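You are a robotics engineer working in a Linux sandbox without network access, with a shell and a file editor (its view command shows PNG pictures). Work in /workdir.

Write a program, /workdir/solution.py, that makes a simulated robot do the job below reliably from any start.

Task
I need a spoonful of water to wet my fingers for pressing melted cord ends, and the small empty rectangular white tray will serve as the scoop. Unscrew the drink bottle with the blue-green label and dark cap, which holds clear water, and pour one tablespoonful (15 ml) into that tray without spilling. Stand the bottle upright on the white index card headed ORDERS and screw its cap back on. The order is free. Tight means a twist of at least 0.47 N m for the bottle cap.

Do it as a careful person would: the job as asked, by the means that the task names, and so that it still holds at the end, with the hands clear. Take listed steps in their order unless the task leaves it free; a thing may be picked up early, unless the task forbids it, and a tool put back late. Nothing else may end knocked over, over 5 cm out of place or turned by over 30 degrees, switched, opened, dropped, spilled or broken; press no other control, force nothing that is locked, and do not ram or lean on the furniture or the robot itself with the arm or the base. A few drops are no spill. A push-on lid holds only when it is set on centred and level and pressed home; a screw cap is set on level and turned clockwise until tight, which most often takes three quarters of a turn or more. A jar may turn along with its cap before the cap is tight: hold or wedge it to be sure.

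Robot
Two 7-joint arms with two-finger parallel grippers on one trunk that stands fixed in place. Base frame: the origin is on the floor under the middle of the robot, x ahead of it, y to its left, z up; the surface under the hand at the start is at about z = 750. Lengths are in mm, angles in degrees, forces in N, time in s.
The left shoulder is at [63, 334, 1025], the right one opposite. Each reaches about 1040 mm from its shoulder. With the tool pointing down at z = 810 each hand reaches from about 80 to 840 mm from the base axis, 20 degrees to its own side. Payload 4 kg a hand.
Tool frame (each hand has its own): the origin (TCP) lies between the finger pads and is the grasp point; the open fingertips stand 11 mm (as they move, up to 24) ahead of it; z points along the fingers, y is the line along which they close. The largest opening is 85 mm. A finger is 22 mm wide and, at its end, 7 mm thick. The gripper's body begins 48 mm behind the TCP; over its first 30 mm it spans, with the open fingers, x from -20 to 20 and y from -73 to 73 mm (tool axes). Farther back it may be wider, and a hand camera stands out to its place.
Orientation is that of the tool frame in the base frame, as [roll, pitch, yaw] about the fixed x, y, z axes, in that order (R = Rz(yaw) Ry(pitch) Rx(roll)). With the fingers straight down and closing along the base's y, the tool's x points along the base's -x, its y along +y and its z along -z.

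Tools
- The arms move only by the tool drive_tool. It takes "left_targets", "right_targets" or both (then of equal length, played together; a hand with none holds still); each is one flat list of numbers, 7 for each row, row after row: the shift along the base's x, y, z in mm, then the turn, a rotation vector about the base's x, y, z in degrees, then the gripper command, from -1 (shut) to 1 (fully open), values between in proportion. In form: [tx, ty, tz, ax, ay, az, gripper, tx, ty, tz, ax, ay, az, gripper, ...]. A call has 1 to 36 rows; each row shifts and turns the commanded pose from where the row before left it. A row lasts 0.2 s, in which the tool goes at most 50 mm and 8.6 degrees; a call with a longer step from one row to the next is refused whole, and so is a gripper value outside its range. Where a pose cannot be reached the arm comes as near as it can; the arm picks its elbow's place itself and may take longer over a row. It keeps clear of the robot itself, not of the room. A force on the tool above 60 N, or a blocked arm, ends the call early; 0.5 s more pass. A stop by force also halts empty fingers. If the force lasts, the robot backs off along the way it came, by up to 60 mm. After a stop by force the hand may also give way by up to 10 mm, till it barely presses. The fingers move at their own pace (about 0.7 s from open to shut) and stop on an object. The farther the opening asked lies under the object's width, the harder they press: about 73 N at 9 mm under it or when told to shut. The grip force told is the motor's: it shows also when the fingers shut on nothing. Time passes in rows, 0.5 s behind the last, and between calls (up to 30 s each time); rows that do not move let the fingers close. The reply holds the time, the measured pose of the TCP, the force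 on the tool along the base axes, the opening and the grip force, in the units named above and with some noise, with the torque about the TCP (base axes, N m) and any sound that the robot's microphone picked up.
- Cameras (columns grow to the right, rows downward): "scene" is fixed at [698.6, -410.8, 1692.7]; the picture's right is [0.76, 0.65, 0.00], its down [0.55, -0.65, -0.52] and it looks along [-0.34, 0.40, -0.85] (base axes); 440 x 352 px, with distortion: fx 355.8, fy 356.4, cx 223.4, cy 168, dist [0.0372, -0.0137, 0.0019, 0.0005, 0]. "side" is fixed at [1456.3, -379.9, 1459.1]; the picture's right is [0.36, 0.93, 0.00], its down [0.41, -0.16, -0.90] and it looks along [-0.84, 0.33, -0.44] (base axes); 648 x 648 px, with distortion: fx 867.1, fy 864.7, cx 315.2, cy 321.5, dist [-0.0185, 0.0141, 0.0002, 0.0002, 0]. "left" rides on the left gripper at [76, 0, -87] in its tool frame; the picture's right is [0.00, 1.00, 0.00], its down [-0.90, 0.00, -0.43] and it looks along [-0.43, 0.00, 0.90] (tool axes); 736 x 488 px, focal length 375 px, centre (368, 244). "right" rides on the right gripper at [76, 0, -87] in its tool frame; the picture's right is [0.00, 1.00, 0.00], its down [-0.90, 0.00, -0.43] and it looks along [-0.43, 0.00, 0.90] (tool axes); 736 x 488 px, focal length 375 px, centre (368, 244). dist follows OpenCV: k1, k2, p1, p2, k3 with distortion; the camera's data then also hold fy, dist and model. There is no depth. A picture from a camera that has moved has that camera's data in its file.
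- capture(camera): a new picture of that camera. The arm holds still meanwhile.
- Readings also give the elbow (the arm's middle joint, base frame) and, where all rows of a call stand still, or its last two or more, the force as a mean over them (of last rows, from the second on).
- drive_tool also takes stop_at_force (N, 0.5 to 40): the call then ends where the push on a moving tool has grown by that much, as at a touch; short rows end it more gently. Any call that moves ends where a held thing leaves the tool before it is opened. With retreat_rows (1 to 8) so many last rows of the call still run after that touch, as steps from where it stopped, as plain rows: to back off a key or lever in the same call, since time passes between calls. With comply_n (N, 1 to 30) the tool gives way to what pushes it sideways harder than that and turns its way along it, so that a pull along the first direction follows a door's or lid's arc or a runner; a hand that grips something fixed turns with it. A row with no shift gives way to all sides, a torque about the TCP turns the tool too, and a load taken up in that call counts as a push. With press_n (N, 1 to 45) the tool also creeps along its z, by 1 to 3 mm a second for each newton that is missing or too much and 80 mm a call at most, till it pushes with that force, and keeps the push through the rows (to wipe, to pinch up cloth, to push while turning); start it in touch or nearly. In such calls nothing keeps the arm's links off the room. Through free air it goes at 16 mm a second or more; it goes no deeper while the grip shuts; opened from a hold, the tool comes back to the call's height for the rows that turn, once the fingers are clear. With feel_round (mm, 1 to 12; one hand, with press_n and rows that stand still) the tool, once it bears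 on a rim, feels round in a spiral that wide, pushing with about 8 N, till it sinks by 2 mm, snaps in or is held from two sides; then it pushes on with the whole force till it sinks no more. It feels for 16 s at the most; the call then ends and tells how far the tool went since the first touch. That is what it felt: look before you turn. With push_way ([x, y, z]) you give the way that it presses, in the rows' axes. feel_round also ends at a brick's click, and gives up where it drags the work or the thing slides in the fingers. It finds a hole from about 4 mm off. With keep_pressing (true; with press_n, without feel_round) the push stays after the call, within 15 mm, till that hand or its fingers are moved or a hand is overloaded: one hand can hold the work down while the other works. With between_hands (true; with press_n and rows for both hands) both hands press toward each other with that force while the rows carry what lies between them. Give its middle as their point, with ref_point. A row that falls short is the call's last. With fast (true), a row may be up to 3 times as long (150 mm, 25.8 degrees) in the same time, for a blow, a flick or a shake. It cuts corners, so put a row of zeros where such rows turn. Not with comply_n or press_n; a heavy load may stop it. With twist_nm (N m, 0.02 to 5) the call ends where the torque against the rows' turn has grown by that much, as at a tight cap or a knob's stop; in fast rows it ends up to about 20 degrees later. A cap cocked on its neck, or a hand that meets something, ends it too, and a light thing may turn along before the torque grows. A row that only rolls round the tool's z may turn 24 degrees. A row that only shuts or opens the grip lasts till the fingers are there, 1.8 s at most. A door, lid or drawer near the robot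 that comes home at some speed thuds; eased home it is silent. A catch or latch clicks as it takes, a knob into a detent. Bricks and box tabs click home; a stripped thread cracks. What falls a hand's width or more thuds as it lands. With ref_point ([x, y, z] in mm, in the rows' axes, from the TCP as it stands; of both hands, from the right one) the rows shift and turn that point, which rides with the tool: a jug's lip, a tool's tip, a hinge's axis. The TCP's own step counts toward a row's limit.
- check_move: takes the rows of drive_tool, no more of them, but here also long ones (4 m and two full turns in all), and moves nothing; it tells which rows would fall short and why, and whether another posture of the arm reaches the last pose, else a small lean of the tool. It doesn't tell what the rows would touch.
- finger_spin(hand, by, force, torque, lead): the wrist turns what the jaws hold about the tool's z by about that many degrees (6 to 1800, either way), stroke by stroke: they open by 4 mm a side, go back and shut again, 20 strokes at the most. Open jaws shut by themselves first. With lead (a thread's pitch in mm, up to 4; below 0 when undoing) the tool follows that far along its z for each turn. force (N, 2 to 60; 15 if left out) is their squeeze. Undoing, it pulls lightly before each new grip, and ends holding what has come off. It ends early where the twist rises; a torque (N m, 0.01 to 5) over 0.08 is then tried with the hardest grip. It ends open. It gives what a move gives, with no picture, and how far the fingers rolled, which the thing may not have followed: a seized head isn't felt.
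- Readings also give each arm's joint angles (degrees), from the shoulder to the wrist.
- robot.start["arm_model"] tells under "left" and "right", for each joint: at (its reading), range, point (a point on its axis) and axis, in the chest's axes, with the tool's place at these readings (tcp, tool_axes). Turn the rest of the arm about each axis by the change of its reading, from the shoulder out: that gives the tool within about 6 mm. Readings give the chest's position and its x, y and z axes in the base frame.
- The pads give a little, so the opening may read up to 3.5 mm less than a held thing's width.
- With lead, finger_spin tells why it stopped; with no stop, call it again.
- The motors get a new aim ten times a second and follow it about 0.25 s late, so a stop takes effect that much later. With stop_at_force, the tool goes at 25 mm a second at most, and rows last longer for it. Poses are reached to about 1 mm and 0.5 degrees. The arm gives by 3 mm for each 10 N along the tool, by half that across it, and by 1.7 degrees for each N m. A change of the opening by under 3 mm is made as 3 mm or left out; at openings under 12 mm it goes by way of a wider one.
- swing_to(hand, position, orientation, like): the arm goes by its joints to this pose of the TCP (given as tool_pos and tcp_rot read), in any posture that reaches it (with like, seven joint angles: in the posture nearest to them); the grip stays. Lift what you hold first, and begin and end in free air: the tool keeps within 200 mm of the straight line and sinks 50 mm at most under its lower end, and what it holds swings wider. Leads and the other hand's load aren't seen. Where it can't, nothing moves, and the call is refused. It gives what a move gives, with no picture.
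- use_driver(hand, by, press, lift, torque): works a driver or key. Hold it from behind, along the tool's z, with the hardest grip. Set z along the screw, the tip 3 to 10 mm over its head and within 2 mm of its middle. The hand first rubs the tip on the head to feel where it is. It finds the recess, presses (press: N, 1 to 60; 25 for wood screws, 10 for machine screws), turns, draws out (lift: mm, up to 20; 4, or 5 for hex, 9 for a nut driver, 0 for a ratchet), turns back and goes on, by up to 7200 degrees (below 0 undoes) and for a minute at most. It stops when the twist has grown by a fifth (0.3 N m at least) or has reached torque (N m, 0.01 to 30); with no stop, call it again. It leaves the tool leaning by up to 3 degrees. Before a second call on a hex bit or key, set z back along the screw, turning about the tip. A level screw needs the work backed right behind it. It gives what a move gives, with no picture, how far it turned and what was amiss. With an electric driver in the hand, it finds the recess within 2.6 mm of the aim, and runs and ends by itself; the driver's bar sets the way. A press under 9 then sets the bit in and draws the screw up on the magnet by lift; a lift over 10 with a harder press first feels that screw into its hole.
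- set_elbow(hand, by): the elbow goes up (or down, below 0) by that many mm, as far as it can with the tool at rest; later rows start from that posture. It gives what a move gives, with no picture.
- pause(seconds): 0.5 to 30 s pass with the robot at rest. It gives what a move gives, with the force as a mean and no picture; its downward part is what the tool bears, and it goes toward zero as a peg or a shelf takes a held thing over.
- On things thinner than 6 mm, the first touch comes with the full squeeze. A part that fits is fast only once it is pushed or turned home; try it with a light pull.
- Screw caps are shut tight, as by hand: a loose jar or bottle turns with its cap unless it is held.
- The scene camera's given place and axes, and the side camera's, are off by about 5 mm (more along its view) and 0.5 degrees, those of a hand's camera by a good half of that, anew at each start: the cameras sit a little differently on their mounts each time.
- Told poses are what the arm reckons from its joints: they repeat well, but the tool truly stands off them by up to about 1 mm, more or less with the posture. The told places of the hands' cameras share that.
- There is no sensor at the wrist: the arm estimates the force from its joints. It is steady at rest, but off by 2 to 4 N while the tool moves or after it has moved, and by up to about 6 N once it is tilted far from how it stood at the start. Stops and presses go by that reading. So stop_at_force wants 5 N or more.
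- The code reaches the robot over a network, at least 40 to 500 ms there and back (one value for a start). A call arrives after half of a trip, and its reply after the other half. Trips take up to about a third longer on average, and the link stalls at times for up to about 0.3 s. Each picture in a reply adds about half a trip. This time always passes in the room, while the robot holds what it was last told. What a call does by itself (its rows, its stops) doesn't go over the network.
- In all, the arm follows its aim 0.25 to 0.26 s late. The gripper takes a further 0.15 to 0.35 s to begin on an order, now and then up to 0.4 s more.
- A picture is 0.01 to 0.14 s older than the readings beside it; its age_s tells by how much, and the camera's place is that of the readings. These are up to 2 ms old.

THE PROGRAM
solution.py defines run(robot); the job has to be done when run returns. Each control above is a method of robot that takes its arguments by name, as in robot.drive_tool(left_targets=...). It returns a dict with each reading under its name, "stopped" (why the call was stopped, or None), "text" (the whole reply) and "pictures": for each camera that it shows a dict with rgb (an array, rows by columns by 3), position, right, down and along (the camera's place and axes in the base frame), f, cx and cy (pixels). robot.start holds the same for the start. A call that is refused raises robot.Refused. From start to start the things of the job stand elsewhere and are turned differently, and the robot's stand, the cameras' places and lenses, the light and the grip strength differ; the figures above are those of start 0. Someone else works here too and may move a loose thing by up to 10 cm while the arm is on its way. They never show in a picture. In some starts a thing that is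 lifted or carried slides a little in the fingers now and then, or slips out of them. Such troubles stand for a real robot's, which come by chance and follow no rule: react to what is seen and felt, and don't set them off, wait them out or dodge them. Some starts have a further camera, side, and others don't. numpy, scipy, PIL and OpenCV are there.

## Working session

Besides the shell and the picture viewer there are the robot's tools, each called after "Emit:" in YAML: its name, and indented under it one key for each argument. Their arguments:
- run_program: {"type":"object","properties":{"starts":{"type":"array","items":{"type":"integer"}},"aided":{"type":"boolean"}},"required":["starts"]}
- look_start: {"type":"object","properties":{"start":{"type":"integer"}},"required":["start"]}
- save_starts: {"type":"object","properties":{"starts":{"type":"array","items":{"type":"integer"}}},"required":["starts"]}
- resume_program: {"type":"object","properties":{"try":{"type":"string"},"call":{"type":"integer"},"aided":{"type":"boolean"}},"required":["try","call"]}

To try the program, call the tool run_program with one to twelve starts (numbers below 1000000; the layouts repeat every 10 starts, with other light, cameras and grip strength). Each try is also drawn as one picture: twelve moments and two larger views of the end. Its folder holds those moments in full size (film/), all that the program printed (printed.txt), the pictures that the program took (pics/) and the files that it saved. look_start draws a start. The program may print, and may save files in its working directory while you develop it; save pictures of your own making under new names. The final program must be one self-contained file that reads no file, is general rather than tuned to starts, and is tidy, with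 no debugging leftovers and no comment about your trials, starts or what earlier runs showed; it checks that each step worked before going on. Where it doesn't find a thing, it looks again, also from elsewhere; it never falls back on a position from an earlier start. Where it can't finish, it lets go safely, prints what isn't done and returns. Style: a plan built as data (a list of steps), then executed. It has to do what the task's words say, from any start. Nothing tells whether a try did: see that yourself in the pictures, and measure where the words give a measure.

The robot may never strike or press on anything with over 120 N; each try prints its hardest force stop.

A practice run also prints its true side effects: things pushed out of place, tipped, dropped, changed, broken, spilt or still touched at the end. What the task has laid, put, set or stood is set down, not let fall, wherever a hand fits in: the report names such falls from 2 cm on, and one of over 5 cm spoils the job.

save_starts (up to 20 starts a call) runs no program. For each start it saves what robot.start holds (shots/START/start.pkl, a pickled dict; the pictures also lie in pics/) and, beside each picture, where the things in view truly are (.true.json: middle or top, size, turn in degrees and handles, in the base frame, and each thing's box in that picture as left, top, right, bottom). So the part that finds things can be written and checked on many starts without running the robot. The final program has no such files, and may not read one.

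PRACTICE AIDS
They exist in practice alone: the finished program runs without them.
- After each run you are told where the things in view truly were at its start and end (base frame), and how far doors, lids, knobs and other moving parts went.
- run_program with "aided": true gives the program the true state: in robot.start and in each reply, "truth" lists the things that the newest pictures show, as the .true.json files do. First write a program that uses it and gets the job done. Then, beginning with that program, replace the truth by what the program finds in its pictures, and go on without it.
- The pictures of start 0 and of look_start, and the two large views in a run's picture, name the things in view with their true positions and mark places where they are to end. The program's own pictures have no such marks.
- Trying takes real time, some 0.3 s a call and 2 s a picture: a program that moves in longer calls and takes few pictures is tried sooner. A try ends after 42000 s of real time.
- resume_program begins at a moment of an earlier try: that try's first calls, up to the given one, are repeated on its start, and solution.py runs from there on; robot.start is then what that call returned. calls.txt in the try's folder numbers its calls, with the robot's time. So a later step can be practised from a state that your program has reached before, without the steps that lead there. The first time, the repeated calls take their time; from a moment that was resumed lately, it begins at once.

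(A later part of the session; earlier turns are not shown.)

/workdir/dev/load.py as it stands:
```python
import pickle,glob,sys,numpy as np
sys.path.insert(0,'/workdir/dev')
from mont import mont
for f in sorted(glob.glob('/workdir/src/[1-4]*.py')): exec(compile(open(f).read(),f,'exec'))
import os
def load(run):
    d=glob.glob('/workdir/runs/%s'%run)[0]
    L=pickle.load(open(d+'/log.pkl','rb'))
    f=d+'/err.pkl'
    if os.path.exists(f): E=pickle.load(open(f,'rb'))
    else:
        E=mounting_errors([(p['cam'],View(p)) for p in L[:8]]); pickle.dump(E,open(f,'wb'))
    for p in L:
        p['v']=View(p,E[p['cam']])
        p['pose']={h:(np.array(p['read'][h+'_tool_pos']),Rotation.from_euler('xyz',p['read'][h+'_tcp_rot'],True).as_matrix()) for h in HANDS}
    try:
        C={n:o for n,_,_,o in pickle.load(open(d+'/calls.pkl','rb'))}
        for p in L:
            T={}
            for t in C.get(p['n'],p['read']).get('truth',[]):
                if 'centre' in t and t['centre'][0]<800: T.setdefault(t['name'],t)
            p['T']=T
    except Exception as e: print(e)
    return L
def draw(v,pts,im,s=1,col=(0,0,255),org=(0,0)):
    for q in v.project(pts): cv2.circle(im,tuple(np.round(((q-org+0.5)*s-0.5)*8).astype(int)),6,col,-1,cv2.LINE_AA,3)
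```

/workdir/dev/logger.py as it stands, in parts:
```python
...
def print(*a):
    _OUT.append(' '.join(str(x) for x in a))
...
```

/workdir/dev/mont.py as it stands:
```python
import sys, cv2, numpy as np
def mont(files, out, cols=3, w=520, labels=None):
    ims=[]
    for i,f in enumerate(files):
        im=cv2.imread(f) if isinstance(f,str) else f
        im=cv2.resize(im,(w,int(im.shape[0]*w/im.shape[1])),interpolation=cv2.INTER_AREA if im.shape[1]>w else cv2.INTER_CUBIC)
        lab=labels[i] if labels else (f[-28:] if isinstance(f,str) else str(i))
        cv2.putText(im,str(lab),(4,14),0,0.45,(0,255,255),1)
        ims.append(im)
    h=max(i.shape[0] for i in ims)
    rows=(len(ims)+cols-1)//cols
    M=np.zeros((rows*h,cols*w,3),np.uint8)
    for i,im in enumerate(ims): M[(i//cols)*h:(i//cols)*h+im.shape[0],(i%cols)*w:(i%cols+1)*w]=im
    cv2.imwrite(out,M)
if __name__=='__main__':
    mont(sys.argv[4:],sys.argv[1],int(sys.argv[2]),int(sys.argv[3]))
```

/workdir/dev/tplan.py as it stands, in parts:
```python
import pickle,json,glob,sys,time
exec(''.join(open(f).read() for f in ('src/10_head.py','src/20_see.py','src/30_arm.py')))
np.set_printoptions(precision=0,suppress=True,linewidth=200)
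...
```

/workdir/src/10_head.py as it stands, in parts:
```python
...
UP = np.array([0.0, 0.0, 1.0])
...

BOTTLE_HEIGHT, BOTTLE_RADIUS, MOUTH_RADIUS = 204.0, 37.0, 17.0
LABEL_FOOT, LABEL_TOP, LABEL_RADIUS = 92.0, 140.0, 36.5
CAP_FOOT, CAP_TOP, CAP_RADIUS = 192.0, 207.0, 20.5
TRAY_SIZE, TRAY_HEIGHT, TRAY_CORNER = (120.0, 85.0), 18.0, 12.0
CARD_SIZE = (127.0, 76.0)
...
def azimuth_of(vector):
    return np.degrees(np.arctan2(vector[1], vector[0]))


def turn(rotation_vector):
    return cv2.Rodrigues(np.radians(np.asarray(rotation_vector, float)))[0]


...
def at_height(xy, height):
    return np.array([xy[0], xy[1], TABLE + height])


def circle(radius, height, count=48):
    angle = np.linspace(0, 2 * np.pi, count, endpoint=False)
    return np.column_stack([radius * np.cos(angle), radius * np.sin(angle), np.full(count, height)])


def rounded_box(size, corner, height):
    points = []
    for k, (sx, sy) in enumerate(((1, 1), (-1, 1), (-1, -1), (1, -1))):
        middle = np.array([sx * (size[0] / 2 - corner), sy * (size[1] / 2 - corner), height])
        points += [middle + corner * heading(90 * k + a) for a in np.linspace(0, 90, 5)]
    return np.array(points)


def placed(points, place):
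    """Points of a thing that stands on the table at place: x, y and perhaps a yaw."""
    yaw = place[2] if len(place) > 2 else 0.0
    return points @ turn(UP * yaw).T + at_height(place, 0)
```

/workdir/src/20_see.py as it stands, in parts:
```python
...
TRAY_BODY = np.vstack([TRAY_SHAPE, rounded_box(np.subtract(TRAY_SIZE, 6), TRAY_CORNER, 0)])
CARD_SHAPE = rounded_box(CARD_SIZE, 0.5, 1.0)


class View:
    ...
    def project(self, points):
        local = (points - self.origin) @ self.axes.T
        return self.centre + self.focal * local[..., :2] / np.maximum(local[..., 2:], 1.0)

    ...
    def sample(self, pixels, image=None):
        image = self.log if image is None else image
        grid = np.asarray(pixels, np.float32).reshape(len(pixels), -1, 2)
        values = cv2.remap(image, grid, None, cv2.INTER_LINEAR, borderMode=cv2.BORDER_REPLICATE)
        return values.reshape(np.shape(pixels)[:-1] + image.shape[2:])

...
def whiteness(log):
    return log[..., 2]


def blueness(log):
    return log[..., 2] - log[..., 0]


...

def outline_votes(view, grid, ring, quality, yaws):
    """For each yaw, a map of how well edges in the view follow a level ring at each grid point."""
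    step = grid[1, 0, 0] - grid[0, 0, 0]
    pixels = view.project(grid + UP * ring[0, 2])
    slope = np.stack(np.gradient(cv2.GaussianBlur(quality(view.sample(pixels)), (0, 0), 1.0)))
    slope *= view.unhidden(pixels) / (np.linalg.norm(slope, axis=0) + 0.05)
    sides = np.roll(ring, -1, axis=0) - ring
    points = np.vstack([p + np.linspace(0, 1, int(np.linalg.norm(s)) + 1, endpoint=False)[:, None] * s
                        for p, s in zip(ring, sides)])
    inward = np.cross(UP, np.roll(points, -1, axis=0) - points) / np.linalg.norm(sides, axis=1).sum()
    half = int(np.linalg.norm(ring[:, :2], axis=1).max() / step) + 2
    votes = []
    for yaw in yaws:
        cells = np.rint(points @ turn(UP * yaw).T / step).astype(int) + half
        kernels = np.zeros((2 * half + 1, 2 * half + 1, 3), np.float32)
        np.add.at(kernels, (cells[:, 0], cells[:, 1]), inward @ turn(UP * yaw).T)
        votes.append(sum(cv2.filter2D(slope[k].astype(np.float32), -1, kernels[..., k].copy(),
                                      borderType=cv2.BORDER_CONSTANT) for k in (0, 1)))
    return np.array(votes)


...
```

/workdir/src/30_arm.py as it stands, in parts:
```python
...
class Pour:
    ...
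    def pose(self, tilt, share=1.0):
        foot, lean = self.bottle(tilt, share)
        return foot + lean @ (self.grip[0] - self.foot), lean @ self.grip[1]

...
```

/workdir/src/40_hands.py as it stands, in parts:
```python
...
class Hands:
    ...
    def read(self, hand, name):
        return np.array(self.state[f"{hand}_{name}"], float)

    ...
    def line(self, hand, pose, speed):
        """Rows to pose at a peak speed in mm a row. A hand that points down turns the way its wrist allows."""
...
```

```bash
cd /workdir && python3 - <<'E'
s=open('src/20_see.py').read()
add='''def fit_ridge(view, ring, place, reach, flank):
    """Move place till a level ring of points lies on a light line, darker at flank mm to either side.
    Returns the place and the share of the ring that has such a line."""
    outward = np.cross(np.roll(ring, -1, axis=0) - np.roll(ring, 1, axis=0), UP)
    outward /= np.linalg.norm(outward, axis=1)[:, None]
    band = ring + np.array([-flank, -0.2 * flank, 0.2 * flank, flank])[:, None, None] * outward

    def contrasts(trial):
        inner, near, far, outer = whiteness(view.sample(view.project(placed(band, trial))))
        return (near + far) / 2 - np.array([inner, outer])

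    def cost(trial):
        return -np.tanh(contrasts(trial) / 0.2).mean()

    shifts = np.arange(-reach, reach + 0.1, 1.0)
    steps = np.eye(len(place))
    place = min((place + a * steps[0] + b * steps[1] for a in shifts for b in shifts), key=cost)
    place = optimize.minimize(cost, place, method="Nelder-Mead",
                              options=dict(initial_simplex=np.vstack([place, place + steps]), xatol=0.05)).x
    found = contrasts(place)
    return place, float(np.mean((found.max(axis=0) > 0.15) & (found.min(axis=0) > -0.03)))


def find_neck(view, guess):
    """The place of the open bottle, by the light collar round its neck, or None."""
    place, support = fit_ridge(view, COLLAR_SHAPE, guess, 20, 2.6)
    return place if support > 0.7 else None


def check_tray(view, guess):
    """The place of the tray by its rim, if it is about where it was, or None."""
    place, support = fit_ridge(view, TRAY_RIM, guess, 6, 2.0)
    return place if support > 0.55 else None


def cap_in_hand(view, pose):
    """Where the middle of the held cap's top is and how the cap is turned, in tool axes, or None."""
    angles = np.radians(np.arange(0, 360, 5))
    rim = np.column_stack([np.cos(angles), np.sin(angles), 0 * angles])
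    foot = rim[rim[:, 0] > 0.55]
    ways = np.vstack([rim, foot])
    edges = np.vstack([rim * (CAP_RADIUS - 0.3), foot * CAP_RADIUS + UP * (CAP_TOP - CAP_FOOT)])

    def steps(trial):
        points = (edges + np.array([-0.6, 0.6])[:, None, None] * ways) @ turn([0, trial[3], 0]).T + trial[:3]
        inner, outer = view.sample(view.project(pose[0] + points @ pose[1].T))
        return np.linalg.norm(inner - outer, axis=-1) + 2 * abs(blueness(inner - outer))

    def cost(trial):
        return -np.tanh(steps(trial) / 0.6).mean() + 2e-4 * trial[3] ** 2

    coarse = sorted((np.array([x, y, z, 0.0]) for x in range(-12, 13) for y in (-1, 0, 1) for z in range(-16, 17)), key=cost)
    best = min((optimize.minimize(cost, c, method="Nelder-Mead",
                                  options=dict(initial_simplex=np.vstack([c, c + np.diag([1, 0.5, 1, 4])]), xatol=0.05))
                for c in coarse[:6]), key=lambda result: result.fun).x
    return best, np.mean(steps(best) > 0.25)


def outline_votes('''
s=s.replace('def outline_votes(',add,1)
s=s.replace('''CARD_SHAPE = rounded_box(CARD_SIZE, 0.5, 1.0)
''','''TRAY_RIM = evenly(rounded_box(np.subtract(TRAY_SIZE, 2), TRAY_CORNER - 1, TRAY_HEIGHT), 4.0)
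CARD_SHAPE = rounded_box(CARD_SIZE, 0.5, 1.0)
COLLAR_SHAPE = circle(COLLAR_RADIUS, CAP_FOOT, 72)
''')
s=s.replace('''    sides = np.roll(ring, -1, axis=0) - ring
    points = np.vstack([p + np.linspace(0, 1, int(np.linalg.norm(s)) + 1, endpoint=False)[:, None] * s
                        for p, s in zip(ring, sides)])
    inward = np.cross(UP, np.roll(points, -1, axis=0) - points) / np.linalg.norm(sides, axis=1).sum()
''','''    points = evenly(ring, 1.0)
    inward = np.cross(UP, np.roll(points, -1, axis=0) - points) / len(points)
''')
open('src/20_see.py','w').write(s)
h=open('src/10_head.py').read()
h=h.replace('''def placed(''','''def evenly(ring, spacing):
    closed = np.vstack([ring, ring[:1]])
    along = np.append(0, np.cumsum(np.linalg.norm(np.diff(closed, axis=0), axis=1)))
    return np.column_stack([np.interp(np.arange(0, along[-1], spacing), along, values) for values in closed.T])


def placed(''')
h=h.replace('BOTTLE_HEIGHT, BOTTLE_RADIUS, MOUTH_RADIUS = 204.0, 37.0, 17.0','BOTTLE_HEIGHT, BOTTLE_RADIUS, MOUTH_RADIUS, COLLAR_RADIUS = 204.0, 37.0, 17.0, 18.4')
open('src/10_head.py','w').write(h)
E
python3 - <<'E'
exec(open('/workdir/dev/load.py').read())
import time
ims=[];lab=[]
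for r in ('007_start31','007_start38'):
    for p in load(r):
        if p['cam']!='right' or not 40<p['n']<82: continue
        v=p['v'];T=p['T'];P=p['pose']['right']
        t0=time.time(); c,s=cap_in_hand(v,P); t0=time.time()-t0
        tr=P[1].T@(np.array(T['bottle cap']['centre'])+[0,0,7.5]-P[0])
        out='%s %d %s cap %s %.2f true %s %.1fs'%(r[-2:],p['n'],p['tag'],c.round(1),s,tr.round(1),t0)
        if p['tag'].startswith('mouth'):
            b=np.array(T['sports drink bottle']['centre'][:2]); q,s=fit_ridge(v,COLLAR_SHAPE,b+[7,-9],20,2.6); out+=' neck %s %.2f'%((q-b).round(1),s)
        if p['tag'].split()[0] in('tray','dry','wet'):
            t=T['bead tray']; b=np.array([*t['centre'][:2],t['yaw']]); q,s=fit_ridge(v,TRAY_RIM,b+[3,-3,1],6,2.0); out+=' tray %s %.2f off %.2f'%((q-b).round(1),s,fit_ridge(v,TRAY_RIM,b+[23,-13,1],6,2.0)[1])
            im=cv2.resize(p['rgb'][:330,:500,::-1].copy(),None,fx=1.5,fy=1.5); draw(v,placed(TRAY_RIM,q),im,1.5); ims.append(im); lab.append(out[:12])
        print(out)
mont([ims[0],ims[4],ims[5]],'tmp/m.png',3,640,lab)
E
```

```text
31 43 capoff cap [ 0.8 -0.3  3.3  0.4] 1.00 true [1.5 1.3 3.9] 0.2s
31 46 mouth cap [ 0.8 -0.6  3.7  0.2] 1.00 true [1.7 0.7 4.3] 0.2s neck [-1.6 -2.3] 0.53
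31 51 tray cap [ 1.  -0.7 -0.1 -1.3] 0.98 true [ 0.6  0.3 -0. ] 0.2s tray [ 1.8 -0.3  0.2] 0.82 off 0.31
31 53 tray cap [ 2.3 -0.4 -0.4 -1.5] 0.98 true [ 1.9 -1.  -0.4] 0.2s tray [ 0.6 -1.2  0.2] 1.00 off 0.44
31 56 dry 12.0 cap [ 2.3 -0.5 -0.3 -1.5] 0.99 true [ 2.  -1.  -0.4] 0.2s tray [ 0.5 -1.2  0.2] 1.00 off 0.43
31 58 settled cap [ 2.4 -0.5 -0.3 -1.3] 0.99 true [ 2.  -1.  -0.4] 0.2s
31 60 wet cap [ 1.6 -0.4 -0.3  1.5] 1.00 true [ 2.  -1.  -0.4] 0.2s tray [ 0.6 -1.2  0.2] 1.00 off 0.44
31 78 mouth1 cap [ 0.7  0.1 -5.   0.2] 1.00 true [ 2.5  1.  -4.9] 0.2s neck [ 3.1 -1.2] 0.54
31 81 over cap [ 0.8 -0.2 -5.5 -0.2] 1.00 true [ 1.6  1.2 -5.7] 0.2s
38 42 capoff cap [ 0.5  0.2  6.6 -0. ] 1.00 true [ 1.9 -0.6  4. ] 0.2s
38 45 mouth cap [-0.1 -0.3  6.6 -0.5] 1.00 true [ 2.5 -0.3  3.3] 0.2s neck [ 1. -0.] 0.71
38 50 tray cap [-0.2 -1.7  6.1 -1.8] 0.99 true [1.5 0.  3.4] 0.2s tray [-0.8  0.4  0.1] 0.71 off 0.07
38 53 dry 12.0 cap [-0.5 -1.7  6.7 -2.7] 1.00 true [ 1.4 -0.1  3.5] 0.2s tray [-0.7  0.6  0.1] 0.67 off 0.03
38 55 settled cap [-0.3 -1.7  6.4 -2.2] 0.99 true [ 1.4 -0.1  3.5] 0.2s
38 57 wet cap [ 0.2 -1.9  5.6 -1.5] 0.97 true [ 1.4 -0.1  3.5] 0.2s tray [-0.8  0.6  0.2] 0.70 off 0.04
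38 75 mouth1 cap [ 0.2 -0.3  3.2  0.3] 1.00 true [1.8 0.2 1. ] 0.2s neck [-1.2 -0.4] 0.67
38 78 over cap [-0.3 -0.   3.6 -0.1] 1.00 true [ 1.4 -0.2  1.1] 0.2s
```

View /workdir/tmp/m.png

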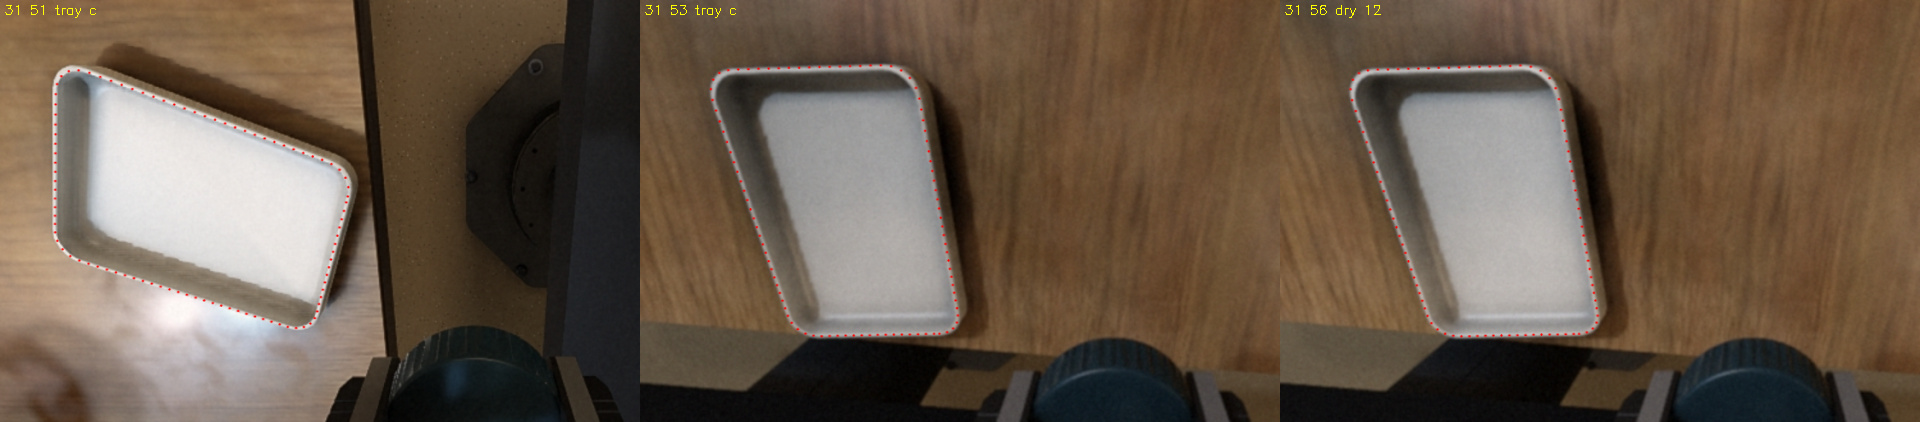

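```bash
cd /workdir && python3 - <<'E'
exec(open('/workdir/dev/load.py').read())
def score(v,x,y,z,ri,ro,upper):
    out=0
    for r,sg in ((ri,1),(ro,-1)):
        a=[v.project(placed(circle(r+d,z,72),(x,y))) for d in (-0.5,0.5)]
        s=[v.sample(q)[:,2] for q in a]
        k=np.tanh(sg*(s[1]-s[0])/0.4)
        if upper: k=k[a[0][:,1]<np.percentile(a[0][:,1],50)]
        out+=k.mean()
    return out
ims=[]
for r,xy in (('007_start31',(521,47)),('007_start38',(544.5,-51.5))):
    L={p['tag']:p for p in load(r) if p['cam']=='right'}
    for a,b in (('capoff','mouth'),('over','mouth1')):
        f=lambda q:-(score(L[a]['v'],*q,1)+score(L[b]['v'],*q,0))
        best=min((optimize.minimize(f,q0,method='Nelder-Mead',options=dict(initial_simplex=q0+np.vstack([np.zeros(5),np.eye(5)*1.0]))) for q0 in [np.array([xy[0]+dx,xy[1]+dy,z,ri,ri+3]) for z in (188,192,196,200,204) for ri in (15.5,17) for dx in(-2,2) for dy in (-2,2)]),key=lambda o:o.fun)
        print(r,a,best.x.round(1),round(best.fun,2),L[b]['T']['sports drink bottle']['centre'])
        p=L[b];v=p['v'];q=best.x
        c=v.project(at_height(q,q[2])); org=np.clip(np.round(c-60).astype(int),0,None)
        im=cv2.resize(p['rgb'][org[1]:org[1]+120,org[0]:org[0]+120,::-1].copy(),None,fx=4,fy=4,interpolation=cv2.INTER_CUBIC)
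        draw(v,placed(circle(q[3],q[2],24),q[:2]),im,4,(0,0,255),org); draw(v,placed(circle(q[4],q[2],24),q[:2]),im,4,(0,255,0),org); ims.append(im)
mont(ims,'tmp/m.png',4,480)
E
```

```text
007_start31 capoff [524.3  46.2 192.5  17.5  20.8] -1.93 [521.0, 47.0, 852.0]
007_start31 over [524.6  45.3 192.2  18.3  21.4] -2.39 [520.0, 46.0, 852.0]
007_start38 capoff [544.6 -51.3 189.7  16.6  20.3] -2.15 [544.0, -51.0, 852.0]
007_start38 over [549.2 -52.3 189.1  18.   21.4] -2.28 [546.0, -53.0, 852.0]
```

View /workdir/tmp/m.png

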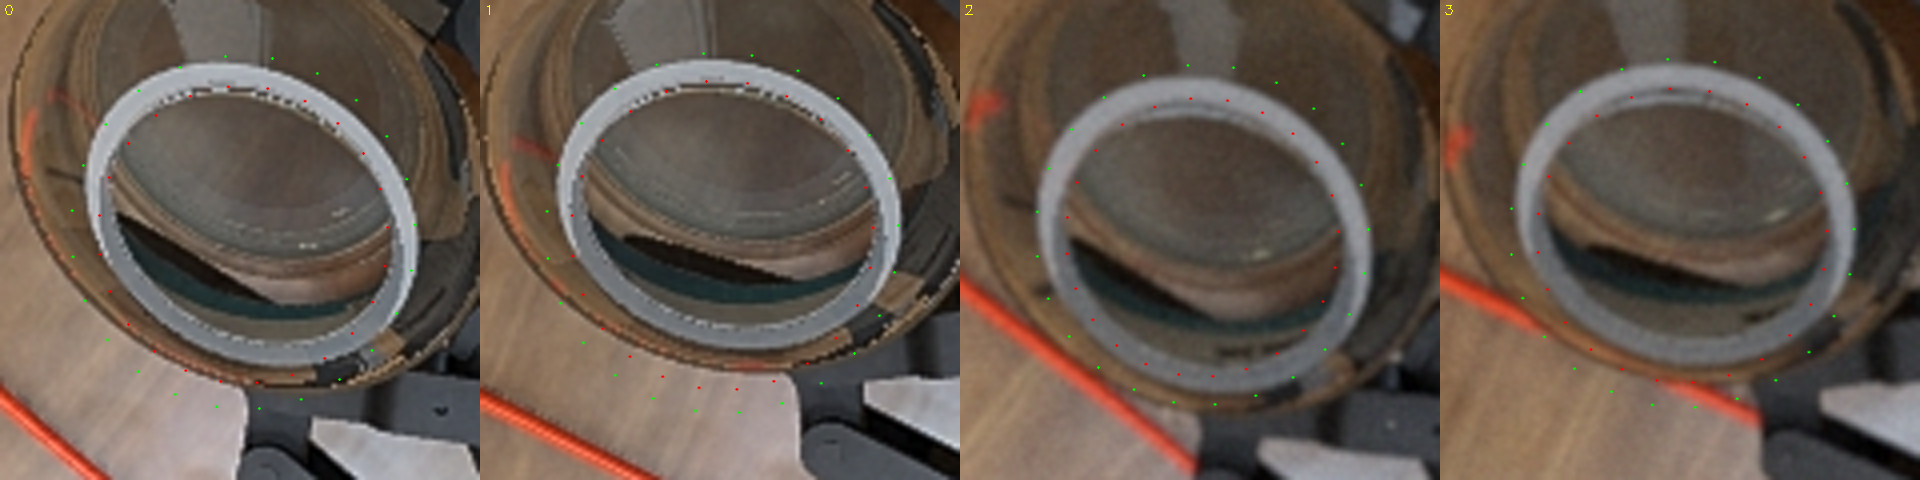

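```bash
cd /workdir && python3 - <<'E'
exec(open('/workdir/dev/load.py').read())
def ell(a,b,z,az):
    c=circle(1,0,72)*[a,b,1]; c[:,2]=z; return c@turn(UP*az).T
def score(p,x,y,z,a,b,w,upper):
    v=p['v']; az=azimuth_of(p['pose']['left'][1][:,2]); out=0
    for e,sg in ((-w/2,1),(w/2,-1)):
        P=[v.project(placed(ell(a+e+d,b+e+d,z,az),(x,y))) for d in (-0.5,0.5)]
        s=[v.sample(q)[:,2] for q in P]
        k=np.tanh(sg*(s[1]-s[0])/0.4)
        if upper: k=k[P[0][:,1]<np.percentile(P[0][:,1],50)]
        out+=k.mean()
    return out
ims=[]
for r,xy in (('007_start31',(521,47)),('007_start38',(544.5,-51.5))):
    L={p['tag']:p for p in load(r) if p['cam']=='right'}
    for a,b in (('capoff','mouth'),('over','mouth1')):
        f=lambda q:-(score(L[a],*q,1)+score(L[b],*q,0))
        best=min((optimize.minimize(f,q0,method='Nelder-Mead',options=dict(initial_simplex=q0+np.vstack([np.zeros(6),np.eye(6)*1.0]))) for q0 in [np.array([xy[0]+dx,xy[1]+dy,z,19.5,16,3]) for z in (188,192,196,200,204) for dx in(-1.5,1.5) for dy in (-1.5,1.5)]),key=lambda o:o.fun)
        print(r,a,best.x.round(1),round(best.fun,2),L[b]['T']['sports drink bottle']['centre'],L[b]['read']['left_width'])
        p=L[b];v=p['v'];q=best.x; az=azimuth_of(p['pose']['left'][1][:,2])
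        c=v.project(at_height(q,q[2])); org=np.clip(np.round(c-60).astype(int),0,None)
        im=cv2.resize(p['rgb'][org[1]:org[1]+120,org[0]:org[0]+120,::-1].copy(),None,fx=4,fy=4,interpolation=cv2.INTER_CUBIC)
        for e in (-.5,.5): draw(v,placed(ell(q[3]+e*q[5],q[4]+e*q[5],q[2],az)[::3],q[:2]),im,4,(0,0,255),org)
        ims.append(im)
mont(ims,'tmp/m.png',4,400)
E
```

```text
007_start31 capoff [521.7  45.7 191.5  19.3  15.2   3.1] -3.23 [521.0, 47.0, 852.0] 56.9
007_start31 over [520.7  44.6 192.   19.5  15.1   3.1] -3.57 [520.0, 46.0, 852.0] 56.9
007_start38 capoff [544.  -51.2 189.5  19.3  16.7   3.5] -3.04 [544.0, -51.0, 852.0] 62.4
007_start38 over [547.  -52.6 187.3  19.6  16.1   3.7] -3.23 [546.0, -53.0, 852.0] 61.6
```

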